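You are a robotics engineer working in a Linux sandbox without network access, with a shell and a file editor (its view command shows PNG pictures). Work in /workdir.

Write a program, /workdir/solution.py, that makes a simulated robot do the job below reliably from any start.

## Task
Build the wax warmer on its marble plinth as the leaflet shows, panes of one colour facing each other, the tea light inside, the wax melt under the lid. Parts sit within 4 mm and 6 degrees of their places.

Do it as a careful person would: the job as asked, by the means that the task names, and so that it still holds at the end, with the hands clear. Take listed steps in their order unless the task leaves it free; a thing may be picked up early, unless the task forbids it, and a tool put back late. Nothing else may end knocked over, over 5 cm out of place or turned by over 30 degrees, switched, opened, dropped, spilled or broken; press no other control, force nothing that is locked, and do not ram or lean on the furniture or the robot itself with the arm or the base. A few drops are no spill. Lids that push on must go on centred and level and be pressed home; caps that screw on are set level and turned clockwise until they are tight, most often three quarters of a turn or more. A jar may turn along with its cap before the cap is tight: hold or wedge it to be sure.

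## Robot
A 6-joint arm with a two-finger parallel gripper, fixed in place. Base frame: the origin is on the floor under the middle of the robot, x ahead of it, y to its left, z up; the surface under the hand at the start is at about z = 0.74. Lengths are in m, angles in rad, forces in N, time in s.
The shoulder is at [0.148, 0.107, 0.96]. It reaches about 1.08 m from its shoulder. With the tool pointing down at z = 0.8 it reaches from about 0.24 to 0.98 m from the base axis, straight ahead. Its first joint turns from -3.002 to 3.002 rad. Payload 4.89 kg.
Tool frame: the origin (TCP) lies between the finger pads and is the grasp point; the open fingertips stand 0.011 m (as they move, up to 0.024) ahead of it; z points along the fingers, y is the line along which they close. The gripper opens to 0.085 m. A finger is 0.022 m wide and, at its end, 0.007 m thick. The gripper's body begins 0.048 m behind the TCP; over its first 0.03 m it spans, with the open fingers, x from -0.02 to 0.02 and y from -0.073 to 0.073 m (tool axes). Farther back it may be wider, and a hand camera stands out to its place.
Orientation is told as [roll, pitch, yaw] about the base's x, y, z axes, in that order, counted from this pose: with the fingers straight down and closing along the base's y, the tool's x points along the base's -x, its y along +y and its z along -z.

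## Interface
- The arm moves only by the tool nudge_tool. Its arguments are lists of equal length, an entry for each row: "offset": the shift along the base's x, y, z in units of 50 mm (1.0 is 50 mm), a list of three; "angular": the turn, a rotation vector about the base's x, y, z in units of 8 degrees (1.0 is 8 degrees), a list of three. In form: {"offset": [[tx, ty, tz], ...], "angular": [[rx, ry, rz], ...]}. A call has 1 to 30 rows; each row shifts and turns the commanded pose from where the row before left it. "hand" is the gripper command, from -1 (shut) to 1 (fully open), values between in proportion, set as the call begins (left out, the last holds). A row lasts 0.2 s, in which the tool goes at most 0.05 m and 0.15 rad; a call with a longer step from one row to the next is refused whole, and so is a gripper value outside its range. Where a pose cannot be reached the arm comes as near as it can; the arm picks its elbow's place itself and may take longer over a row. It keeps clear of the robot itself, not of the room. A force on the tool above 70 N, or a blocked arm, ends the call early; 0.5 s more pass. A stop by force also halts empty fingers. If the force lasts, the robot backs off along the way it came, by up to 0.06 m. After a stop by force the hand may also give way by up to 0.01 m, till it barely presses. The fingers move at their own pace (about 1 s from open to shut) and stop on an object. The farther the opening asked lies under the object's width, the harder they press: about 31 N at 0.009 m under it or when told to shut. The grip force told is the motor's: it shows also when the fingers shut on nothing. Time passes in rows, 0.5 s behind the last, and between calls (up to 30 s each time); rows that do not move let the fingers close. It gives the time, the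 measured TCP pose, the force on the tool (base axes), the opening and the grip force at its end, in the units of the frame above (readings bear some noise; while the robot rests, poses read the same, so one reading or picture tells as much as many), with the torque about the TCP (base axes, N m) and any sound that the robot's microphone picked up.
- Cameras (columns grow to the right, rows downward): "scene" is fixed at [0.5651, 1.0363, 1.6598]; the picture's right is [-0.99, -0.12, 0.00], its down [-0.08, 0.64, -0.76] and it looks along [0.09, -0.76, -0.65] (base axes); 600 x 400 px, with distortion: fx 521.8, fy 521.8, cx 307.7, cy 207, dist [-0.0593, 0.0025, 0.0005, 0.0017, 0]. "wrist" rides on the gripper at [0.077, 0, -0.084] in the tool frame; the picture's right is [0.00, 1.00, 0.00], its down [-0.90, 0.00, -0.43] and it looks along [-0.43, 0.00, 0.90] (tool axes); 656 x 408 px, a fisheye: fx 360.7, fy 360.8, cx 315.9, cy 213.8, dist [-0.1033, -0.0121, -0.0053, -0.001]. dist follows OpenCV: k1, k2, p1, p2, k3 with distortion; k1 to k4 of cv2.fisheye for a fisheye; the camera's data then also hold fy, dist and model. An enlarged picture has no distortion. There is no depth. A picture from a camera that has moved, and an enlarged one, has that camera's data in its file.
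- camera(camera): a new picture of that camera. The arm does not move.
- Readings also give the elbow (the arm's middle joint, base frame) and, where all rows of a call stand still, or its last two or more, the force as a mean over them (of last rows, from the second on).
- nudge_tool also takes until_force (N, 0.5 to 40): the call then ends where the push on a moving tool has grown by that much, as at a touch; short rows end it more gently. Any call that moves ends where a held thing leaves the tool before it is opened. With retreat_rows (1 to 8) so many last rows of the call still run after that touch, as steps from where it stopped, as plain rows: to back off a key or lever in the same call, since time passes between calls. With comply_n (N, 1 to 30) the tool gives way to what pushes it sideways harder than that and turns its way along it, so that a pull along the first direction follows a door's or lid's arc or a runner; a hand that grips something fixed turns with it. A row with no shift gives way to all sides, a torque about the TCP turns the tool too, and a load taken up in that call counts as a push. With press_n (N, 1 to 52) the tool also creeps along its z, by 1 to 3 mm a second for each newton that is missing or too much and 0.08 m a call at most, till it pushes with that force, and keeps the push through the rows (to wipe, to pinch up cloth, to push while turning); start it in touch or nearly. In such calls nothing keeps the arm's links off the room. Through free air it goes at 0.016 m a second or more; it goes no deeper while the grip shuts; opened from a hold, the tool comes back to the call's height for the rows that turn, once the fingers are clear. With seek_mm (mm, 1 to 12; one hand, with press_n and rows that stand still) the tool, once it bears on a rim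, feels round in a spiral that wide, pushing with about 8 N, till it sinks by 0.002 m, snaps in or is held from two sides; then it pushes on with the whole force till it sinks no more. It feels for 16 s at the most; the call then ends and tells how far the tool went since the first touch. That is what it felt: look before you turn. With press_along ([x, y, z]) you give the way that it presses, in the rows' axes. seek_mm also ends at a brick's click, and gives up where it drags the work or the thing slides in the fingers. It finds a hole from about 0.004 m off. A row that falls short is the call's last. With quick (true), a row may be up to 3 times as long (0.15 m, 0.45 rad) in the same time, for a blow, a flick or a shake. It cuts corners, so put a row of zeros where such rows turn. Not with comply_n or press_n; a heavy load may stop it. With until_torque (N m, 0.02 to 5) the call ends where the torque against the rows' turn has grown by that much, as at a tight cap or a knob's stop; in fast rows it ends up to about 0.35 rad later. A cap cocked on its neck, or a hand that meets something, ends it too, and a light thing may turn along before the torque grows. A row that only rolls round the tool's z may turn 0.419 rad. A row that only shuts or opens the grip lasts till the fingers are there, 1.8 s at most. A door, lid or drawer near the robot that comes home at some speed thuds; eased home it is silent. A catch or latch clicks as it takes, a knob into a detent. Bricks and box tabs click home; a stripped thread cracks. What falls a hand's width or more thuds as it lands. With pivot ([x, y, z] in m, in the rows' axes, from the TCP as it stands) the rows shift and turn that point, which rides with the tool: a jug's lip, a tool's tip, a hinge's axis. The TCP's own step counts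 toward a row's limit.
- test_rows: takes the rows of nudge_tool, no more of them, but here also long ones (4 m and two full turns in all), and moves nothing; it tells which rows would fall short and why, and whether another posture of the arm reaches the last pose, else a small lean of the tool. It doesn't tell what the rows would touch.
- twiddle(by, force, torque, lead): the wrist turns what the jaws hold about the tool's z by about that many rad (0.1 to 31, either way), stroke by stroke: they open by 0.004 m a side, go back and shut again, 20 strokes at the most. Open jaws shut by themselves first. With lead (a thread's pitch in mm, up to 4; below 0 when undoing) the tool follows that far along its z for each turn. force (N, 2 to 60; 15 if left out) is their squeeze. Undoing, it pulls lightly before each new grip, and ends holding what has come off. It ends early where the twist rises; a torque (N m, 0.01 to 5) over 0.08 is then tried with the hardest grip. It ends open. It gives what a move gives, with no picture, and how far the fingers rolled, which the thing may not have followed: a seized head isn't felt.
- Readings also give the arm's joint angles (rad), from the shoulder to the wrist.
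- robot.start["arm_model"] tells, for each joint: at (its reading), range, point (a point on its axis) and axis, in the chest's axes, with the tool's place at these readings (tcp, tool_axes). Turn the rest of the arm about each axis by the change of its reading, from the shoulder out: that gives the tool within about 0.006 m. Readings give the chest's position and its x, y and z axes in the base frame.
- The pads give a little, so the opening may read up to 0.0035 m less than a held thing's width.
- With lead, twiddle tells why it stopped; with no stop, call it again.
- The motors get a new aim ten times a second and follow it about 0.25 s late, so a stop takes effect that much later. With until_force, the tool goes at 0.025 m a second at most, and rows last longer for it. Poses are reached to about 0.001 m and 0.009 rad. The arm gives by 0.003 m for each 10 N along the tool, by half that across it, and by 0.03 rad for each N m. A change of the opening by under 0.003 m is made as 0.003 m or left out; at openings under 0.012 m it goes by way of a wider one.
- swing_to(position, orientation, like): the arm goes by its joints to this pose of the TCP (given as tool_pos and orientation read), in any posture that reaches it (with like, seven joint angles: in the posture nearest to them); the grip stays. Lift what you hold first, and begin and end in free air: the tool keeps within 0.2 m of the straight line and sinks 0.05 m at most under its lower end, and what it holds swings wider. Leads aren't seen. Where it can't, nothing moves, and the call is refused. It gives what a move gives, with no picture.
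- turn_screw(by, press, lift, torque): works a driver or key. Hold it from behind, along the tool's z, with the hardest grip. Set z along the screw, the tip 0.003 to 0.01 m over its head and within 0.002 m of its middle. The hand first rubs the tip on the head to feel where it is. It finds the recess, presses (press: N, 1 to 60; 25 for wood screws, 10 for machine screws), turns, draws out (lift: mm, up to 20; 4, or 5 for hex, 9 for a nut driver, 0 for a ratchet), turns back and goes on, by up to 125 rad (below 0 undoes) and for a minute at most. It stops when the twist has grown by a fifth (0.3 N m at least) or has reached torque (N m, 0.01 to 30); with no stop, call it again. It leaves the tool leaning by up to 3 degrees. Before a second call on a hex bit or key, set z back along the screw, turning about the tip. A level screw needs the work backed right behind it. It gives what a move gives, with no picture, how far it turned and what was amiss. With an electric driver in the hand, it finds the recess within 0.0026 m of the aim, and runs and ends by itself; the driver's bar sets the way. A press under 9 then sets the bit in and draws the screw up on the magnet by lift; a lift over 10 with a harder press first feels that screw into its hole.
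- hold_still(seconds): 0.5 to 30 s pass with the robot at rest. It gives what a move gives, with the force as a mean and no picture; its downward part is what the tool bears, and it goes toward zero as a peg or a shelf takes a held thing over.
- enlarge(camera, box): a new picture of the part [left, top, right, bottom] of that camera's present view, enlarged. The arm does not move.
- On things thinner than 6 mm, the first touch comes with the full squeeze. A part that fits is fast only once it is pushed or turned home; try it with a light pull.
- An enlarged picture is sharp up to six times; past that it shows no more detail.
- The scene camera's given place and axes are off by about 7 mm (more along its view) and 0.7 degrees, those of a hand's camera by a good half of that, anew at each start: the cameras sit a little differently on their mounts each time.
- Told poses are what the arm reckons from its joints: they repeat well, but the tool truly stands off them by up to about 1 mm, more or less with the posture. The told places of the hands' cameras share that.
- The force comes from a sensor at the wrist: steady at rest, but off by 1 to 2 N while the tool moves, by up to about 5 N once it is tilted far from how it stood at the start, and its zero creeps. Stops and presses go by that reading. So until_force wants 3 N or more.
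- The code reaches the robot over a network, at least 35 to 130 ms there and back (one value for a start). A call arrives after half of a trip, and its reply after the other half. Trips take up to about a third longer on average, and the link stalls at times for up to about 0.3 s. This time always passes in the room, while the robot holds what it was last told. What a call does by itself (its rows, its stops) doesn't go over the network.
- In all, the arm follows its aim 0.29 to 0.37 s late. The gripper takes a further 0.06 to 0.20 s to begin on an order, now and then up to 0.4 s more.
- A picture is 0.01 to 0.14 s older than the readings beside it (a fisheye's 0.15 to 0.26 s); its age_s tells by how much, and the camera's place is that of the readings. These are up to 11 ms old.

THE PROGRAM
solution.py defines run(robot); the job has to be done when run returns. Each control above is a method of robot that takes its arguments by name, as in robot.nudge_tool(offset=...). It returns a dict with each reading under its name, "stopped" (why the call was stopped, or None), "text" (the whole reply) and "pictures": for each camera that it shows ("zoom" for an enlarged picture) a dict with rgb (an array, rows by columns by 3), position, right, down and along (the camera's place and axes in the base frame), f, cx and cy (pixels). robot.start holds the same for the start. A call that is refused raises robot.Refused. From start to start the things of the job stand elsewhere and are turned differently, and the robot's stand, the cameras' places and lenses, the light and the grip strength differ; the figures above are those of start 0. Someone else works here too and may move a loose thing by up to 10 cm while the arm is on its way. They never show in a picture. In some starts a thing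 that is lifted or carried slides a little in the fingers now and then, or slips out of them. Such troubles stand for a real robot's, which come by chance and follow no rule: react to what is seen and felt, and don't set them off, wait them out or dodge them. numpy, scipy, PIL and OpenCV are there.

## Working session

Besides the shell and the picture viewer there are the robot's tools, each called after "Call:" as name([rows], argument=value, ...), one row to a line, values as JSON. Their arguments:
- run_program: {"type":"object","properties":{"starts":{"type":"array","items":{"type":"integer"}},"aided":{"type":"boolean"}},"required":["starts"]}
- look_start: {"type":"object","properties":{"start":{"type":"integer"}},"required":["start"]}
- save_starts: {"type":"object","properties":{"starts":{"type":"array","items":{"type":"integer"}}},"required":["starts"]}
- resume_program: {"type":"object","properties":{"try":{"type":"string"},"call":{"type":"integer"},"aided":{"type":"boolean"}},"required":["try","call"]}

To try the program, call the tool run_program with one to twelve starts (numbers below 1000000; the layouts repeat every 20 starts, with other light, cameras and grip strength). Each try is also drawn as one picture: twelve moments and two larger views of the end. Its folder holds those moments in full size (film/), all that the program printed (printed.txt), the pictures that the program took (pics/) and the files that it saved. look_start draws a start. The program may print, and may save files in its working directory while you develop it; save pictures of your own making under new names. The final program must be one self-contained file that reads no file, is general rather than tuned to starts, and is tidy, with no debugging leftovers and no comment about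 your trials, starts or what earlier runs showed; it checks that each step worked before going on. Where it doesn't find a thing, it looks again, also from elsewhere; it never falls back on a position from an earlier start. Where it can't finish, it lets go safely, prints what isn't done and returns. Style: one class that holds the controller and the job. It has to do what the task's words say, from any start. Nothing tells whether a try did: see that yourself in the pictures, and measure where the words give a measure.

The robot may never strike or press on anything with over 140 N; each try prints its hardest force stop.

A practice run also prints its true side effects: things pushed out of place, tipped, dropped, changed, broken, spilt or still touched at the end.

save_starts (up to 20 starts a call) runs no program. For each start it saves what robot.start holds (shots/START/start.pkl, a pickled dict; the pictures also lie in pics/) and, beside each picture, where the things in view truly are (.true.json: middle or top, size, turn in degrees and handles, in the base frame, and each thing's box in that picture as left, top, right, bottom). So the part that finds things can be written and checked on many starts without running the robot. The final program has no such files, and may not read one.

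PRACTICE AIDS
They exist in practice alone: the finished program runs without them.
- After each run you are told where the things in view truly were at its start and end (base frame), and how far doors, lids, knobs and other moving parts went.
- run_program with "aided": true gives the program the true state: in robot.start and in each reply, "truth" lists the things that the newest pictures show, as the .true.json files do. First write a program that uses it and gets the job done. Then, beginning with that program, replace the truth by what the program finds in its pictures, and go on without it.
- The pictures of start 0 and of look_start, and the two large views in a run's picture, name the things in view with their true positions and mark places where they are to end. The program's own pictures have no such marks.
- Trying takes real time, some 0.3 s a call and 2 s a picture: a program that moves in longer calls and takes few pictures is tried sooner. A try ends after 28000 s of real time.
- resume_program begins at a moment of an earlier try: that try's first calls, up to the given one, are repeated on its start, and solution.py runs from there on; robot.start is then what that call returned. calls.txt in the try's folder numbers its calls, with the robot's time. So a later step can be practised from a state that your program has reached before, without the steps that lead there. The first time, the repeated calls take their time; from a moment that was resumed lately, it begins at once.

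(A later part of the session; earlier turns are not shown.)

```bash
cd /workdir && cat src/a_head.py
```

```text
"""Builds the wax warmer on its plinth, in the order of the leaflet.

Every part is found by fitting its known edges to pictures of the hand camera,
which is calibrated on the plinth first. A part is measured again in the fingers
before it is lowered into its place by feel, and is looked at afterwards.

Poses are 4 x 4 matrices. A part's frame lies in the middle of its foot, z up.
"""
import itertools
import math
from types import SimpleNamespace as Record

import cv2
import numpy as np
from scipy.ndimage import map_coordinates
from scipy.optimize import least_squares
from scipy.spatial.transform import Rotation

MM = 1e-3
DEG = math.pi / 180
QUARTER = math.pi / 2
TABLE = 0.74


# ---------------------------------------------------------------- geometry

def shift(x=0.0, y=0.0, z=0.0):
    pose = np.eye(4)
    pose[:3, 3] = x, y, z
    return pose


def turn(x=0.0, y=0.0, z=0.0):
    """The turn by a rotation vector."""
    pose = np.eye(4)
    pose[:3, :3] = Rotation.from_rotvec([x, y, z]).as_matrix()
    return pose


def level(x, y, z, yaw=0.0):
    return shift(x, y, z) @ turn(z=yaw)


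def twist(six):
    return shift(*six[:3]) @ turn(*six[3:6])


def inverse(pose):
    return np.linalg.inv(pose)


def moved(pose, points):
    return np.asarray(points) @ pose[:3, :3].T + pose[:3, 3]


def yaw_of(pose):
    return math.atan2(pose[1, 0], pose[0, 0])


def tilt_of(pose):
    return math.acos(min(1.0, max(-1.0, pose[2, 2])))


def wrap(angle, period=2 * math.pi):
    return (angle + period / 2) % period - period / 2


def apart(a, b):
    """Level distance between two poses."""
    return float(np.linalg.norm(a[:2, 3] - b[:2, 3]))


def box(pose, low, high):
    """A box from corner to corner in the frame of pose, as its middle and half sizes."""
    low, high = np.asarray(low, float), np.asarray(high, float)
    return pose @ shift(*(low + high) / 2), np.abs(high - low) / 2


def box_points(boxes, spacing):
    """Points that cover the faces of the boxes."""
    points = []
    for pose, half in boxes:
        axes = [np.linspace(-h, h, max(2, int(math.ceil(2 * h / spacing)) + 1)) for h in half]
        grid = np.stack(np.meshgrid(*axes), -1).reshape(-1, 3)
        points.append(moved(pose, grid[(np.abs(grid) > half - 1e-9).any(1)]))
    return np.concatenate(points)


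def distance_to(boxes, points):
    """Distance from each point to the nearest box; below zero inside one."""
    nearest = np.full(len(points), 1.0)
    for pose, half in boxes:
        over = np.abs((points - pose[:3, 3]) @ pose[:3, :3]) - half
        outside = np.linalg.norm(np.maximum(over, 0), axis=1)
        nearest = np.minimum(nearest, outside + np.minimum(over.max(1), 0))
    return nearest


def hidden_by(boxes, eye, points):
    """Which points have one of the boxes between them and the eye."""
    hidden = np.zeros(len(points), bool)
    for pose, half in boxes:
        start = (eye - pose[:3, 3]) @ pose[:3, :3]
        way = (points - eye) @ pose[:3, :3] + 1e-12
        a, b = (-half - start) / way, (half - start) / way
        enter, leave = np.minimum(a, b).max(1), np.maximum(a, b).min(1)
        hidden |= (enter < leave) & (leave > 0) & (enter < 0.992)
    return hidden


# ------------------------------------------------------------ edge models
# An edge model has a row for each point on an edge: the point, the edge's
# direction, the normals of the two faces that meet there, and whether the edge
# also shows as a crease when both faces are seen. Sizes are given in mm, and a
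# face by its normal's angle from z: 0 a top, 90 an outer and -90 an inner wall.

def edge_rows(points, directions, normal_a, normal_b, crease):
    columns = np.broadcast_arrays(np.asarray(points) * MM, directions, normal_a, normal_b)
    return np.column_stack(columns + (np.full(len(points), float(crease)),))


def face(outward, angle):
    return np.asarray(outward) * math.sin(angle * DEG) + np.array([0, 0, math.cos(angle * DEG)])


def line(a, b, normal_a, normal_b, spacing=2.0, crease=True):
    a, b = np.asarray(a, float), np.asarray(b, float)
    length = np.linalg.norm(b - a)
    count = max(1, round(length / spacing))
    along = (np.arange(count)[:, None] + 0.5) / count
    return edge_rows(a + along * (b - a), (b - a) / length, normal_a, normal_b, crease)


def ring(radius, z, faces, spacing=2.0, crease=True):
    angles = np.linspace(0, 2 * math.pi, round(2 * math.pi * radius / spacing), endpoint=False)
    outward = np.column_stack([np.cos(angles), np.sin(angles), 0 * angles])
    return edge_rows(radius * outward + [0, 0, z], np.cross([0, 0, 1], outward),
                     face(outward, faces[0]), face(outward, faces[1]), crease)


def placed(pose, edges):
    turned = edges[:, 3:12].reshape(-1, 3) @ pose[:3, :3].T
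    return np.column_stack([moved(pose, edges[:, :3]), turned.reshape(-1, 9), edges[:, 12]])


def around(edges, times=4):
    return np.vstack([placed(turn(z=2 * math.pi * k / times), edges) for k in range(times)])


def side(x, span, z, faces, spacing=2.0, crease=True):
    """A level edge that faces +x and runs over the span in y."""
    return line((x, span[0], z), (x, span[1], z), face([1, 0, 0], faces[0]),
                face([1, 0, 0], faces[1]), spacing, crease)


def rectangle(half_x, half_y, z, faces, spacing=2.0):
    return np.vstack([
        around(side(half_x, (1.5 - half_y, half_y - 1.5), z, faces, spacing), 2),
        placed(turn(z=QUARTER), around(side(half_y, (1.5 - half_x, half_x - 1.5), z, faces, spacing), 2))])


def slab(half_x, half_y, height):
    return np.vstack([rectangle(half_x - 0.2, half_y - 0.2, height - 0.2, (0, 90), 3.0),
                      rectangle(half_x - 0.2, half_y - 0.2, 0.2, (90, 180), 3.0)])


def post_edges():
    """The edges of a post, which has chamfers and a groove on each side."""
    parts = [side(5, (-1.6, 1.6), 124, (0, 90), 0.5)]
    for s in (-1, 1):
        span = (2.6 * s, 6.6 * s)
        parts += [side(9, span, 122, (45, 90), 0.6, crease=False),
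                  side(7.1, span, 124, (0, 45), 1.2),
                  line((5.3, 2.1 * s, 124), (7, 2.1 * s, 124), (0, 0, 1), (0, -s, 0), 0.45),
                  line((7.2, 2.1 * s, 123.9), (8.8, 2.1 * s, 122.2), (0.7, 0, 0.7), (0, -s, 0), 0.6),
                  line((9, 2.1 * s, 4), (9, 2.1 * s, 121), (1, 0, 0), (0, -s, 0), 4.0),
                  line((9, 7.1 * s, 4), (9, 7.1 * s, 121), (1, 0, 0), (0.7, 0.7 * s, 0), 4.0, crease=False),
                  side(9, span, 2, (90, 135), 0.4, crease=False),
                  side(7.1, span, 0, (135, 180), 0.4, crease=False)]
    return around(np.vstack(parts))


def pane_edges():
    """The edges of a pane, which stands in its x-z plane and has its corners cut off."""
    outline = [(-37, 0), (37, 0), (40, 3), (40, 85), (37, 88), (-37, 88), (-40, 85), (-40, 3)]
    normals = [np.array([math.sin(k * 45 * DEG), 0, -math.cos(k * 45 * DEG)]) for k in range(8)]
    parts = []
    for k, (x, z) in enumerate(outline):
        next_x, next_z = outline[(k + 1) % 8]
        parts.append(line((x, -1, z), (x, 1, z), normals[k - 1], normals[k], 0.2, crease=False))
        if k % 2 == 0:
            parts += [line((x, 1.5 * s, z), (next_x, 1.5 * s, next_z), normals[k], (0, s, 0), 3.0, crease=False)
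                      for s in (-1, 1)]
    return np.vstack(parts)


def leaflet_edges():
    """The outline of the leaning sheet, from the middle of its foot; it faces -x."""
    corners = [(0, -210, 0.5), (0, 210, 0.5), (134, 210, 265), (134, -210, 265)]
    normal = face([-1, 0, 0], LEAFLET_SLOPE / DEG)
    return np.vstack([line(corners[k - 1], corners[k], normal, -normal, 8.0) for k in range(4)])


def leaflet_foot():
    """The sheet's foot. Rows that run across it beyond its ends count against longer edges."""
    foot = side(0, (-330, 330), 0, (0, 90), 4.0)
    foot[np.abs(foot[:, 1]) > 0.21, 3:6] = 1, 0, 0
    return foot


# --------------------------------------------------------------- the parts

LEAFLET_SLOPE = 63.2 * DEG
QUADRANTS = ((1, 1), (1, -1), (-1, 1), (-1, -1))
CORNERS = [(46 * MM * x, 46 * MM * y) for x, y in QUADRANTS]
BLOCK_HOLES = [shift(24 * MM * x, 24 * MM * y, 8 * MM) for x, y in QUADRANTS]
STAND_SLOTS = [shift(0, y * MM, 8 * MM) for y in (-60, -20, 20, 60)]
POST_TOP = post_edges()[post_edges()[:, 2] > 0.1]

# Colours are log(R / G) and log(G / B) against the grey of the table: a middle and its leeway.
COLOURS = {
    "pale": ((0.03, 0.04), (0.1, 0.12)), "cream": ((0.06, 0.12), (0.08, 0.1)),
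    "purple": ((0.33, -0.48), (0.22, 0.3)), "brass": ((0.33, 1.3), (0.22, 0.75)),
    "walnut": ((0.32, 0.25), (0.17, 0.17)), "oak": ((0.24, 0.35), (0.15, 0.17)),
    "orange": ((0.46, 1.0), (0.22, 0.55)), "green": ((-0.27, 0.55), (0.27, 0.35)),
}


def kind_of_thing(size, sides, edges, colours, patch, coarse=None, boxes=None, grip=None):
    """Size in mm; how many of its sides look alike (0: round); its edges, and coarse ones to seek
    it by; its colours and the patch that shows them; the boxes it fills; and how it is gripped:
    the width between the pads, the fingertips' height over its foot, their offset along y."""
    size = np.array(size) * MM
    width, height, offset = np.array(grip or (0, 0, 0)) * MM
    return Record(size=size, sides=sides, edges=np.vstack(edges), colours=colours.split(), patch=patch[:, :3],
                  coarse=np.vstack(edges) if coarse is None else coarse,
                  boxes=boxes or [box(np.eye(4), size * [-0.5, -0.5, 0], size * [0.5, 0.5, 1])],
                  width=width, tip_height=height, offset=offset)


def spots(radius, z):
    return ring(radius, z, (0, 0), radius / 3)


def holes(half, z):
    return np.vstack([placed(shift(*corner), rectangle(half, half, z, (0, -90), 1.5)) for corner in CORNERS])


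KINDS = {
    "plinth": kind_of_thing(
        (128, 128, 28), 4, [slab(64, 64, 28), holes(9.5, 27.8), ring(23.7, 27.8, (0, -90), 3.0)],
        "pale", spots(33, 28)),
    "leaflet": kind_of_thing(
        (193, 420, 265), 1, [leaflet_edges()], "pale", side(-15, (-200, 200), 0, (0, 0), 10),
        coarse=leaflet_foot(),
        boxes=[box(turn(y=-LEAFLET_SLOPE), (0, -0.21, -0.06), (0.297, 0.21, 0)),
               box(np.eye(4), (0.06, -0.21, 0), (0.195, 0.21, 0.12))]),
    "post block": kind_of_thing(
        (100, 100, 30), 4, [slab(50, 50, 30)], "oak", rectangle(44, 44, 30, (0, 0), 12)),
    "pane stand": kind_of_thing(
        (100, 160, 26), 2, [slab(50, 80, 26)], "oak", rectangle(46, 75, 26, (0, 0), 12)),
    "candle cup": kind_of_thing(
        (46, 46, 23), 0, [ring(22.4, 23, (0, 90)), ring(20.1, 23, (0, -90)), ring(22.6, 0.3, (90, 180))],
        "brass", spots(12, 20), grip=(45.6, 9, 0)),
    "tea light": kind_of_thing(
        (38, 38, 15), 0, [ring(19.1, 15, (0, 90), 1.5), ring(18.1, 14.8, (0, -90), 3.0),
                          ring(19, 0.2, (90, 180), 1.5)],
        "cream", spots(11, 15), grip=(38.1, 6, 0)),
    "post": kind_of_thing(
        (18, 18, 124), 4, [post_edges()], "walnut", spots(3, 124),
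        coarse=rectangle(8.3, 8.3, 124, (0, 90), 2.0), grip=(18, 100, 0)),
    "pane": kind_of_thing(
        (80, 3, 88), 2, [pane_edges()], "orange green", line((-32, 0, 82), (32, 0, 82), 0, 0, 3),
        coarse=line((-38, 0, 88), (38, 0, 88), (0, 0, 1), (0, 1, 0), 5.0), grip=(3, 63, 0)),
    "top frame": kind_of_thing(
        (128, 128, 14), 4, [slab(64, 64, 14), holes(10.1, 13.8), ring(23.9, 13.8, (0, -90))],
        "walnut", spots(36, 14), grip=(43, 2, -42.5)),
    "melting dish": kind_of_thing(
        (58, 58, 26), 0, [ring(29, 25, (30, 90)), ring(25.7, 26, (0, -90)), ring(28.6, 8, (90, 180))],
        "pale", spots(14, 16), grip=(58, 11, 0)),
    "wax melt": kind_of_thing(
        (38, 38, 19), 0, [ring(18.3, 18.4, (0, 90), 1.5, crease=False), ring(18.3, 0.5, (90, 180), 1.5)],
        "purple", spots(11, 19), grip=(37.2, 9.5, 0)),
    "lid": kind_of_thing(
        (58, 58, 38), 0, [ring(29, 8.5, (20, 90)), ring(28.8, 6.5, (90, 180)), ring(25.4, 10, (20, 90)),
                          ring(7.6, 37, (30, 90), crease=False)],
        "brass", spots(21, 18), grip=(15.6, 26, 0)),
}


def new_thing(kind, host=None, place=np.eye(4)):
    """A thing that stands at a place in its host, or by itself; it is not found yet."""
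    return Record(name=kind, kind=KINDS[kind], host=host, found=False, fitted=False, colour=None,
                  pose=place if host is None else host.pose @ place)


def body(thing, pose=None):
    """The boxes that a thing fills."""
    return [((thing.pose if pose is None else pose) @ middle, half) for middle, half in thing.kind.boxes]


def middle_of(thing, pose=None):
    return (thing.pose if pose is None else pose) @ shift(z=thing.kind.size[2] / 2)


def spins(kind):
    """The turns about its z that leave a thing looking the same."""
    count = kind.sides or 24
    return [turn(z=2 * math.pi * k / count) for k in range(count)]


# ------------------------------------------------------------ arm and hand
# The hand's frame lies in the TCP. With the fingers straight down, z is up, y is
# the line along which they close, and the camera sits on the -x side.

SHOULDER = np.array([0.06, 0.0, 0.96])
UPPER_ARM, FOREARM = 0.425, 0.392
PAD = 11 * MM


def tip_length(opening):
    """How far the fingertips stand ahead of the TCP; they swing on links."""
    link, shut = 0.05715, -5.5 * DEG
    sine = math.sin(shut) + opening / 2 / link
    return 0.0243 - link * (math.cos(shut) - math.sqrt(1 - sine * sine))


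def finger_boxes(hand, opening):
    tip, half = -tip_length(opening), opening / 2
    return [each for s in (-1, 1) for each in (
        box(hand, (-PAD, s * half, tip), (PAD, s * (half + 0.0075), tip + 0.039)),
        box(hand, (-0.0135, s * (half + 0.007), tip + 0.017), (0.0135, s * (half + 0.018), tip + 0.05)),
        box(hand, (-0.02, s * (half + 0.002), tip + 0.04), (0.02, s * (half + 0.031), 0.05)))]


def hand_points(opening):
    """Points on the fingers, the gripper's body, the camera and the wrist."""
    origin = np.eye(4)
    bulk = [box(origin, (-0.02, -0.073, 0.048), (0.02, 0.073, 0.078)),
            box(origin, (-0.04, -0.065, 0.078), (0.04, 0.065, 0.12)),
            box(origin, (-0.104, -0.025, 0.068), (-0.04, 0.025, 0.125)),
            box(origin, (-0.045, -0.045, 0.12), (0.045, 0.045, 0.3))]
    return np.vstack([box_points(finger_boxes(origin, opening), 9 * MM), box_points(bulk, 20 * MM)])


def arm_at(hand):
    """The reach that the arm has to spare at this pose, and points under its wrist and forearm."""
    wrist = moved(hand, [0, 0, 0.242]) - SHOULDER
    heading = math.atan2(wrist[1], wrist[0]) - math.asin(0.134 / max(math.hypot(*wrist[:2]), 0.135))
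    ahead, aside = turn(z=heading)[:3, :2].T
    link = np.cross(aside, hand[:3, 2])
    joint = wrist - 0.1 * link / np.linalg.norm(link)
    out, up = joint @ ahead, joint[2]
    span = math.hypot(out, up)
    bend = math.acos(np.clip((UPPER_ARM ** 2 + span ** 2 - FOREARM ** 2) / (2 * UPPER_ARM * span), -1, 1))
    elbow = UPPER_ARM * face(ahead, (math.atan2(out, up) - bend) / DEG)
    inner = joint - 0.127 * aside
    line_of_arm = np.vstack([np.linspace(joint, inner - 0.04 * aside, 6), np.linspace(inner, elbow, 12)])
    skin = 0.05 * np.array([[0, 0, -1.1], ahead, -ahead, aside, -aside])
    spare = min(UPPER_ARM + FOREARM - span, span - 0.17, out - 0.08)
    return spare, (SHOULDER + line_of_arm[:, None] + skin).reshape(-1, 3)


def grip_pose(kind, lean):
    """The hand's pose in the frame of a part that it grips, leaning about the closing line."""
    corner = PAD * np.sign(lean)
    contact = kind.size[2] - kind.tip_height
    inset = corner * math.cos(lean) * (1 if contact > 20 * MM else 0.55)
    return shift(inset, kind.offset, kind.tip_height) @ turn(y=lean) @ shift(-corner, 0, tip_length(kind.width))


def between(start, goal, stride, swing):
    """Even steps from start to goal, the short way through yaw 0."""
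    angles = [Rotation.from_matrix(pose[:3, :3]).as_euler("xyz") for pose in (start, goal)]
    count = math.ceil(max(np.linalg.norm(goal[:3, 3] - start[:3, 3]) / stride,
                          np.abs(angles[1] - angles[0]).sum() / swing, 0.5))
    steps = np.tile(np.eye(4), (count, 1, 1))
    steps[:, :3, :3] = Rotation.from_euler("xyz", np.linspace(*angles, count + 1)[1:]).as_matrix()
    steps[:, :3, 3] = np.linspace(start[:3, 3], goal[:3, 3], count + 1)[1:]
    return list(steps)


def within_reach(hand, pull=0.0):
    """The pose drawn toward the robot by pull, and on till the arm reaches it."""
    inward = SHOULDER[:2] - hand[:2, 3]
    inward /= np.linalg.norm(inward)
    for extra in np.arange(0, 0.3, 0.005):
        drawn = shift(*(pull + extra) * inward) @ hand
        if arm_at(drawn)[0] > 4 * MM:
            return drawn
    return hand
```

```bash
cd /workdir && cat src/b_vision.py
```

```text
# ------------------------------------------------------------------ vision
# A view is a picture with its camera's pose and lens, and the boxes that stand
# in the way of the camera.

CELL = 2 * MM


def make_view(picture, correction, fingers=()):
    axes = np.column_stack([picture["right"], picture["down"], picture["along"]])
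    told = shift(*picture["position"])
    told[:3, :3] = Rotation.from_matrix(axes).as_matrix()
    logs = np.log(picture["rgb"].astype(np.float32) + 14)
    mixing = np.array([[1 / 3, 1, 0], [1 / 3, -1, 0.7], [1 / 3, 0, -0.7]], np.float32)
    return Record(rgb=picture["rgb"], smooth_rgb=cv2.blur(picture["rgb"], (3, 3)), image=logs @ mixing, fields={},
                  told=told, pose=told @ correction, fingers=list(fingers), blockers=list(fingers),
                  focal=np.array([picture["f"], picture.get("fy", picture["f"])]),
                  centre=np.array([picture["cx"], picture["cy"]]), size=np.array(picture["rgb"].shape[1::-1]),
                  fisheye=picture["dist"] if picture.get("model") == "fisheye" else None)


def project(view, points, camera=None):
    camera = view.pose if camera is None else camera
    local = (points - camera[:3, 3]) @ camera[:3, :3]
    if view.fisheye is None:
        return local[..., :2] / np.maximum(local[..., 2:], 1e-6) * view.focal + view.centre
    radius = np.linalg.norm(local[..., :2], axis=-1, keepdims=True) + 1e-12
    angle = np.minimum(np.arctan2(radius, local[..., 2:]), 1.25)
    bent = angle * (1 + angle ** 2 * np.polyval(view.fisheye[::-1], angle ** 2))
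    return local[..., :2] / radius * bent * view.focal + view.centre


def in_sight(view, points):
    pixels = project(view, points)
    sight = points - view.pose[:3, 3]
    inside = ((pixels > 3) & (pixels < view.size - 4)).all(1)
    inside &= sight @ view.pose[:3, 2] > 0.5 * np.linalg.norm(sight, axis=1)
    return inside & ~hidden_by(view.blockers, view.pose[:3, 3], points)


def showing(view, edges, pose):
    """The rows of an edge model that the view shows when the thing is at pose."""
    sight = moved(inverse(pose), view.pose[:3, 3]) - edges[:, :3]
    a, b = (sight * edges[:, 6:9]).sum(1) > 0, (sight * edges[:, 9:12]).sum(1) > 0
    edges = edges[(a ^ b) | (a & b & (edges[:, 12] > 0))]
    return edges[in_sight(view, moved(pose, edges[:, :3]))]


def outline(view, edges, pose):
    """Pixels of the edge points, and the unit normals of the edges there."""
    pixels = project(view, moved(pose, edges[:, :3]))
    along = project(view, moved(pose, edges[:, :3] + 1e-4 * edges[:, 3:6])) - pixels
    along /= np.linalg.norm(along, axis=1, keepdims=True) + 1e-12
    return pixels, along[:, ::-1] * [-1, 1]


def pixel_size(view, pose):
    """About how wide a pixel is at the thing, in m."""
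    return abs((pose[:3, 3] - view.pose[:3, 3]) @ view.pose[:3, 2]) / view.focal[0]


def edge_field(image, blur, faint=0.05):
    """Edge directions as doubled angles; their length nears 1 for any step clearly above faint."""
    smooth = cv2.GaussianBlur(image, (0, 0), blur)
    gx, gy = (cv2.Sobel(smooth, cv2.CV_32F, *order, scale=2.5 * blur / 8) for order in ((1, 0), (0, 1)))
    xx, xy, yy = (gx * gx).sum(2), (gx * gy).sum(2), (gy * gy).sum(2)
    return np.dstack([xx - yy, 2 * xy]) / (xx + yy + faint ** 2)[..., None]


def chroma(rgb):
    logs = np.log(np.asarray(rgb, np.float32) + 2)
    return logs[..., :2] - logs[..., 1:]


def table_grey(view):
    """The camera's colour cast, from the greys of a picture of the table."""
    smooth = cv2.blur(view.rgb, (5, 5))[::4, ::4]
    tints = chroma(smooth)
    return np.median(tints[(np.linalg.norm(tints, axis=2) < 0.25) & (smooth.mean(2) > 50)], axis=0)


def colour_share(views, points, colour, grey):
    """How many of the points that are in sight have the colour."""
    middle, leeway = COLOURS[colour]
    hits = []
    for view in views:
        u, v = np.round(project(view, points[in_sight(view, points)])).astype(int).T
        hits.extend(np.linalg.norm((chroma(view.smooth_rgb[v, u]) - grey - middle) / leeway, axis=-1) < 1)
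    return float(np.mean(hits)) if len(hits) > 3 else None


def make_plan(views, low, high):
    """A grid over a part of the table, on which the views are laid over each other."""
    x, y = (np.arange(a, b + 4 * CELL, CELL) for a, b in zip(low, high))
    return Record(views=views, x=x[:len(x) // 4 * 4], y=y[:len(y) // 4 * 4], fields={})


def plan_field(plan, z):
    """The edges on the level plane at z (rows along y), as a mean that favours the steep views."""
    if z not in plan.fields:
        x, y = np.meshgrid(plan.x.reshape(-1, 4).mean(1), plan.y.reshape(-1, 4).mean(1))
        points = np.dstack([x, y, np.full_like(x, z)])
        total, weights = 0, 0.02
        for view in plan.views:
            sight = view.pose[:3, 3] - points
            seen = in_sight(view, points.reshape(-1, 3)).reshape(x.shape)
            weight = cv2.erode(seen * (sight[..., 2] / np.linalg.norm(sight, axis=2)) ** 4, np.ones((3, 3)))
            weight, pixels = (cv2.resize(a.astype(np.float32), None, fx=4, fy=4)
                              for a in (weight, project(view, points)))
            blur = max(0.3, 0.4 * CELL * view.focal[0] / max(view.pose[2, 3] - z, 0.05))
            flat = cv2.remap(cv2.GaussianBlur(view.image, (0, 0), blur), pixels, None, cv2.INTER_LINEAR)
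            total, weights = total + edge_field(flat, 0.9) * weight[..., None], weights + weight
        plan.fields[z] = total / weights[..., None]
    return plan.fields[z]


def scan(plan, edges, yaws, count, z=TABLE):
    """The best places of a level thing by its level upper edges: (score, pose), best first."""
    edges = edges[(edges[:, 8] > 0.6) & (np.abs(edges[:, 5]) < 0.1)]
    heights = np.round(edges[:, 2] / (2 * MM)) * 2 * MM
    radius = int(np.linalg.norm(edges[:, :2], axis=1).max() / CELL) + 2
    best, best_yaw = -1.0, 0.0
    for yaw in yaws:
        score = 0
        for height in np.unique(heights):
            rows = placed(turn(z=yaw), edges[heights == height])
            u, v = (np.round(rows[:, :2] / CELL).astype(int) + radius).T
            normal = 2 * np.arctan2(rows[:, 3], -rows[:, 4])
            kernel = np.zeros((2, 2 * radius + 1, 2 * radius + 1), np.float32)
            np.add.at(kernel, (slice(None), v, u), [np.cos(normal), np.sin(normal)])
            field = plan_field(plan, round(z + height, 3))
            score = score + sum(cv2.filter2D(field[..., k], -1, kernel[k], borderType=cv2.BORDER_CONSTANT)
                                for k in range(2)) / len(edges)
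        best, best_yaw = np.maximum(best, score), np.where(score > best, yaw, best_yaw)
    v, u = np.nonzero((best == cv2.dilate(best, np.ones((15, 15)))) & (best > 0.12))
    order = np.argsort(-best[v, u])[:count]
    return [(float(best[i, j]), level(plan.x[j], plan.y[i], z, best_yaw[i, j])) for i, j in zip(v[order], u[order])]


def edge_points(view, edges, pose, reach):
    """For each edge point the nearest clear edge in the picture: pixels, normals, which were found."""
    pixels, normals = outline(view, edges, pose)
    steps = np.arange(-reach - 1.5, reach + 1.6, 0.5)
    across = np.array([-1.5, 0, 1.5])[:, None, None, None] * (normals[:, ::-1] * [-1, 1])[:, None]
    samples = pixels[:, None] + steps[:, None] * normals[:, None] + across
    if "smooth" not in view.fields:
        view.fields["smooth"] = cv2.GaussianBlur(view.image, (0, 0), 0.8)
    profiles = np.stack([map_coordinates(view.fields["smooth"][..., c], [samples[..., 1], samples[..., 0]],
                                         order=1, mode="nearest").mean(0) for c in range(3)], -1)
    strength = np.linalg.norm(profiles[:, 4:] - profiles[:, :-4], axis=2)
    before, here, after = strength[:, :-2], strength[:, 1:-1], strength[:, 2:]
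    offsets = steps[3:-3] + 0.25 * (before - after) / np.minimum(before - 2 * here + after, -1e-9)
    peaks = (here >= before) & (here > after) & (here > 0.03)
    merit = np.where(peaks, np.sqrt(here) * np.exp(-(steps[3:-3] / reach) ** 2), 0)
    pick = np.arange(len(pixels)), merit.argmax(1)
    found = merit[pick] > 0
    return pixels + np.where(found, offsets[pick], 0)[:, None] * normals, normals, found


def agreement(views, edges, pose, within):
    """The share of the edge points in sight that lie on an edge of the pictures, and their number."""
    hits = []
    for view in views:
        rows = showing(view, edges, pose)
        if len(rows):
            leeway = max(within / pixel_size(view, pose @ shift(*rows[:, :3].mean(0))), 0.8)
            pixels, normals = outline(view, rows, pose)
            targets, _, found = edge_points(view, rows, pose, leeway + 1)
            aligned = field_at(view, 1.2, pixels, normals) > 0.1
            hits.append(found & aligned & (np.linalg.norm(targets - pixels, axis=1) < leeway))
    hits = np.concatenate(hits) if hits else np.zeros(0)
    return (float(hits.mean()) if len(hits) else 0.0), len(hits)


def field_at(view, blur, pixels, normals):
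    """How well the picture's edges at the pixels run the way the model's do, from -1 to 1."""
    if blur not in view.fields:
        view.fields[blur] = edge_field(view.image, blur)
    u, v = np.moveaxis(np.clip(np.round(pixels), 0, view.size - 1).astype(int), -1, 0)
    field = view.fields[blur][v, u]
    x, y = normals[..., 0], normals[..., 1]
    return field[..., 0] * (x * x - y * y) + field[..., 1] * 2 * x * y


def rough_fits(views, edges, start, spread, pivot, count, grain):
    """The likeliest of a cloud of twists about the pivot, each within the spread (m, rad) of start."""
    random = np.random.default_rng(0)
    frame = start @ shift(*pivot)
    shown = [(view, showing(view, edges, start)) for view in views]
    shown = [(view, rows[::max(1, len(rows) // 120)]) for view, rows in shown if len(rows)]
    if not shown:
        return [np.zeros(6)]

    def scores(twists, detail):
        turns = Rotation.from_rotvec(twists[:, 3:]).as_matrix()
        total = 0
        for view, rows in shown:
            points = np.einsum("kij,nj->kni", turns, rows[:, :3] - pivot) + twists[:, None, :3]
            blur = 1.2 * 2 ** np.clip(round(math.log2(grain * detail / pixel_size(view, frame) / 1.2)), 0, 3)
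            normals = outline(view, rows, start)[1]
            total = total + field_at(view, blur, project(view, moved(frame, points)), normals).sum(1)
        return total

    twists = random.uniform(-1, 1, (5000, 6)) * spread
    twists[:1000] *= 0.35
    twists[0] = 0
    seeds = twists[np.argsort(-scores(twists, 0.6 * MM))[:40]]
    for scale, detail in ((0.15, 0.5 * MM), (0.08, 0.3 * MM), (0.04, 0.2 * MM), (0.02, 0.15 * MM)):
        cloud = seeds[:, None] + random.normal(0, scale, (len(seeds), 60, 6)) * spread
        cloud[:, 0] = seeds
        marks = scores(cloud.reshape(-1, 6), detail).reshape(len(seeds), -1)
        order = np.argsort(-marks.max(1))[:max(count, len(seeds) * 2 // 3)]
        seeds = cloud[order, marks.argmax(1)[order]]
    return list(seeds[:count])


def fit(views, edges, start, spread, pivot=(0, 0, 0), count=3, grain=1):
    """Fits an edge model to the views, near start. The spread tells how far it may lie off in its
    own axes, as three shifts in mm and three turns about the pivot in degrees."""
    spread = np.asarray(spread, float) * [MM, MM, MM, DEG, DEG, DEG]
    leeway = np.maximum(spread / 2, 1e-6)
    pivot = np.asarray(pivot, float)

    def pose_at(six):
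        return start @ shift(*pivot) @ twist(six) @ shift(*-pivot)

    results = []
    for six in rough_fits(views, edges, start, spread, pivot, count, grain):
        for reach in (0.8 * MM, 0.5 * MM, 0.35 * MM):
            pose, matches = pose_at(six), []
            for view in views:
                rows = showing(view, edges, pose)
                if len(rows):
                    size = pixel_size(view, pose @ shift(*rows[:, :3].mean(0)))
                    targets, normals, found = edge_points(view, rows, pose, max(grain * reach / size, 2))
                    matches.append((view, rows[found, :3], targets[found], normals[found],
                                    max(0.6, 0.3 * grain * reach / size)))

            def residuals(x):
                at = pose_at(x)
                misses = [((project(view, moved(at, points)) - targets) * normals).sum(1) / noise
                          for view, points, targets, normals, noise in matches]
                softened = [np.sign(miss) * np.sqrt(np.log1p(miss ** 2)) for miss in misses]
                return np.concatenate(softened + [x / leeway])

            six = least_squares(residuals, six, x_scale=leeway, max_nfev=8).x
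        quality, points = agreement(views, edges, pose_at(six), grain * 0.3 * MM)
        results.append(Record(pose=pose_at(six), quality=quality, points=points))
    return max(results, key=lambda result: result.quality)


def calibrate(views, edges, pose):
    """The camera's true pose against its told one, from views of a level thing near pose."""
    x = np.zeros(9)

    def thing(x):
        return pose @ level(x[6], x[7], 0, x[8])

    matches = []
    for view in views:
        own = fit([view], edges, pose, (12, 12, 10, 1.5, 1.5, 4))
        if own.quality > 0.45:
            rows = showing(view, edges, own.pose)
            targets, normals, found = edge_points(view, rows, own.pose, 2.5)
            matches.append((view, rows[found, :3], targets[found], normals[found]))
    if len(matches) < max(4, len(views) - 1):
        return None

    def residuals(x):
        misses = [((project(view, moved(thing(x), points), view.told @ twist(x)) - targets) * normals).sum(1)
                  for view, points, targets, normals in matches]
        return np.concatenate(misses + [x[:3] / (4 * MM), x[3:6] / (0.5 * DEG)])

    for scale in (10, 3, 0.7):
        solved = least_squares(residuals, x, loss="cauchy", f_scale=scale, x_scale=MM)
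        x = solved.x
    return Record(correction=twist(x), pose=thing(x), miss=float(np.median(np.abs(solved.fun))))
```

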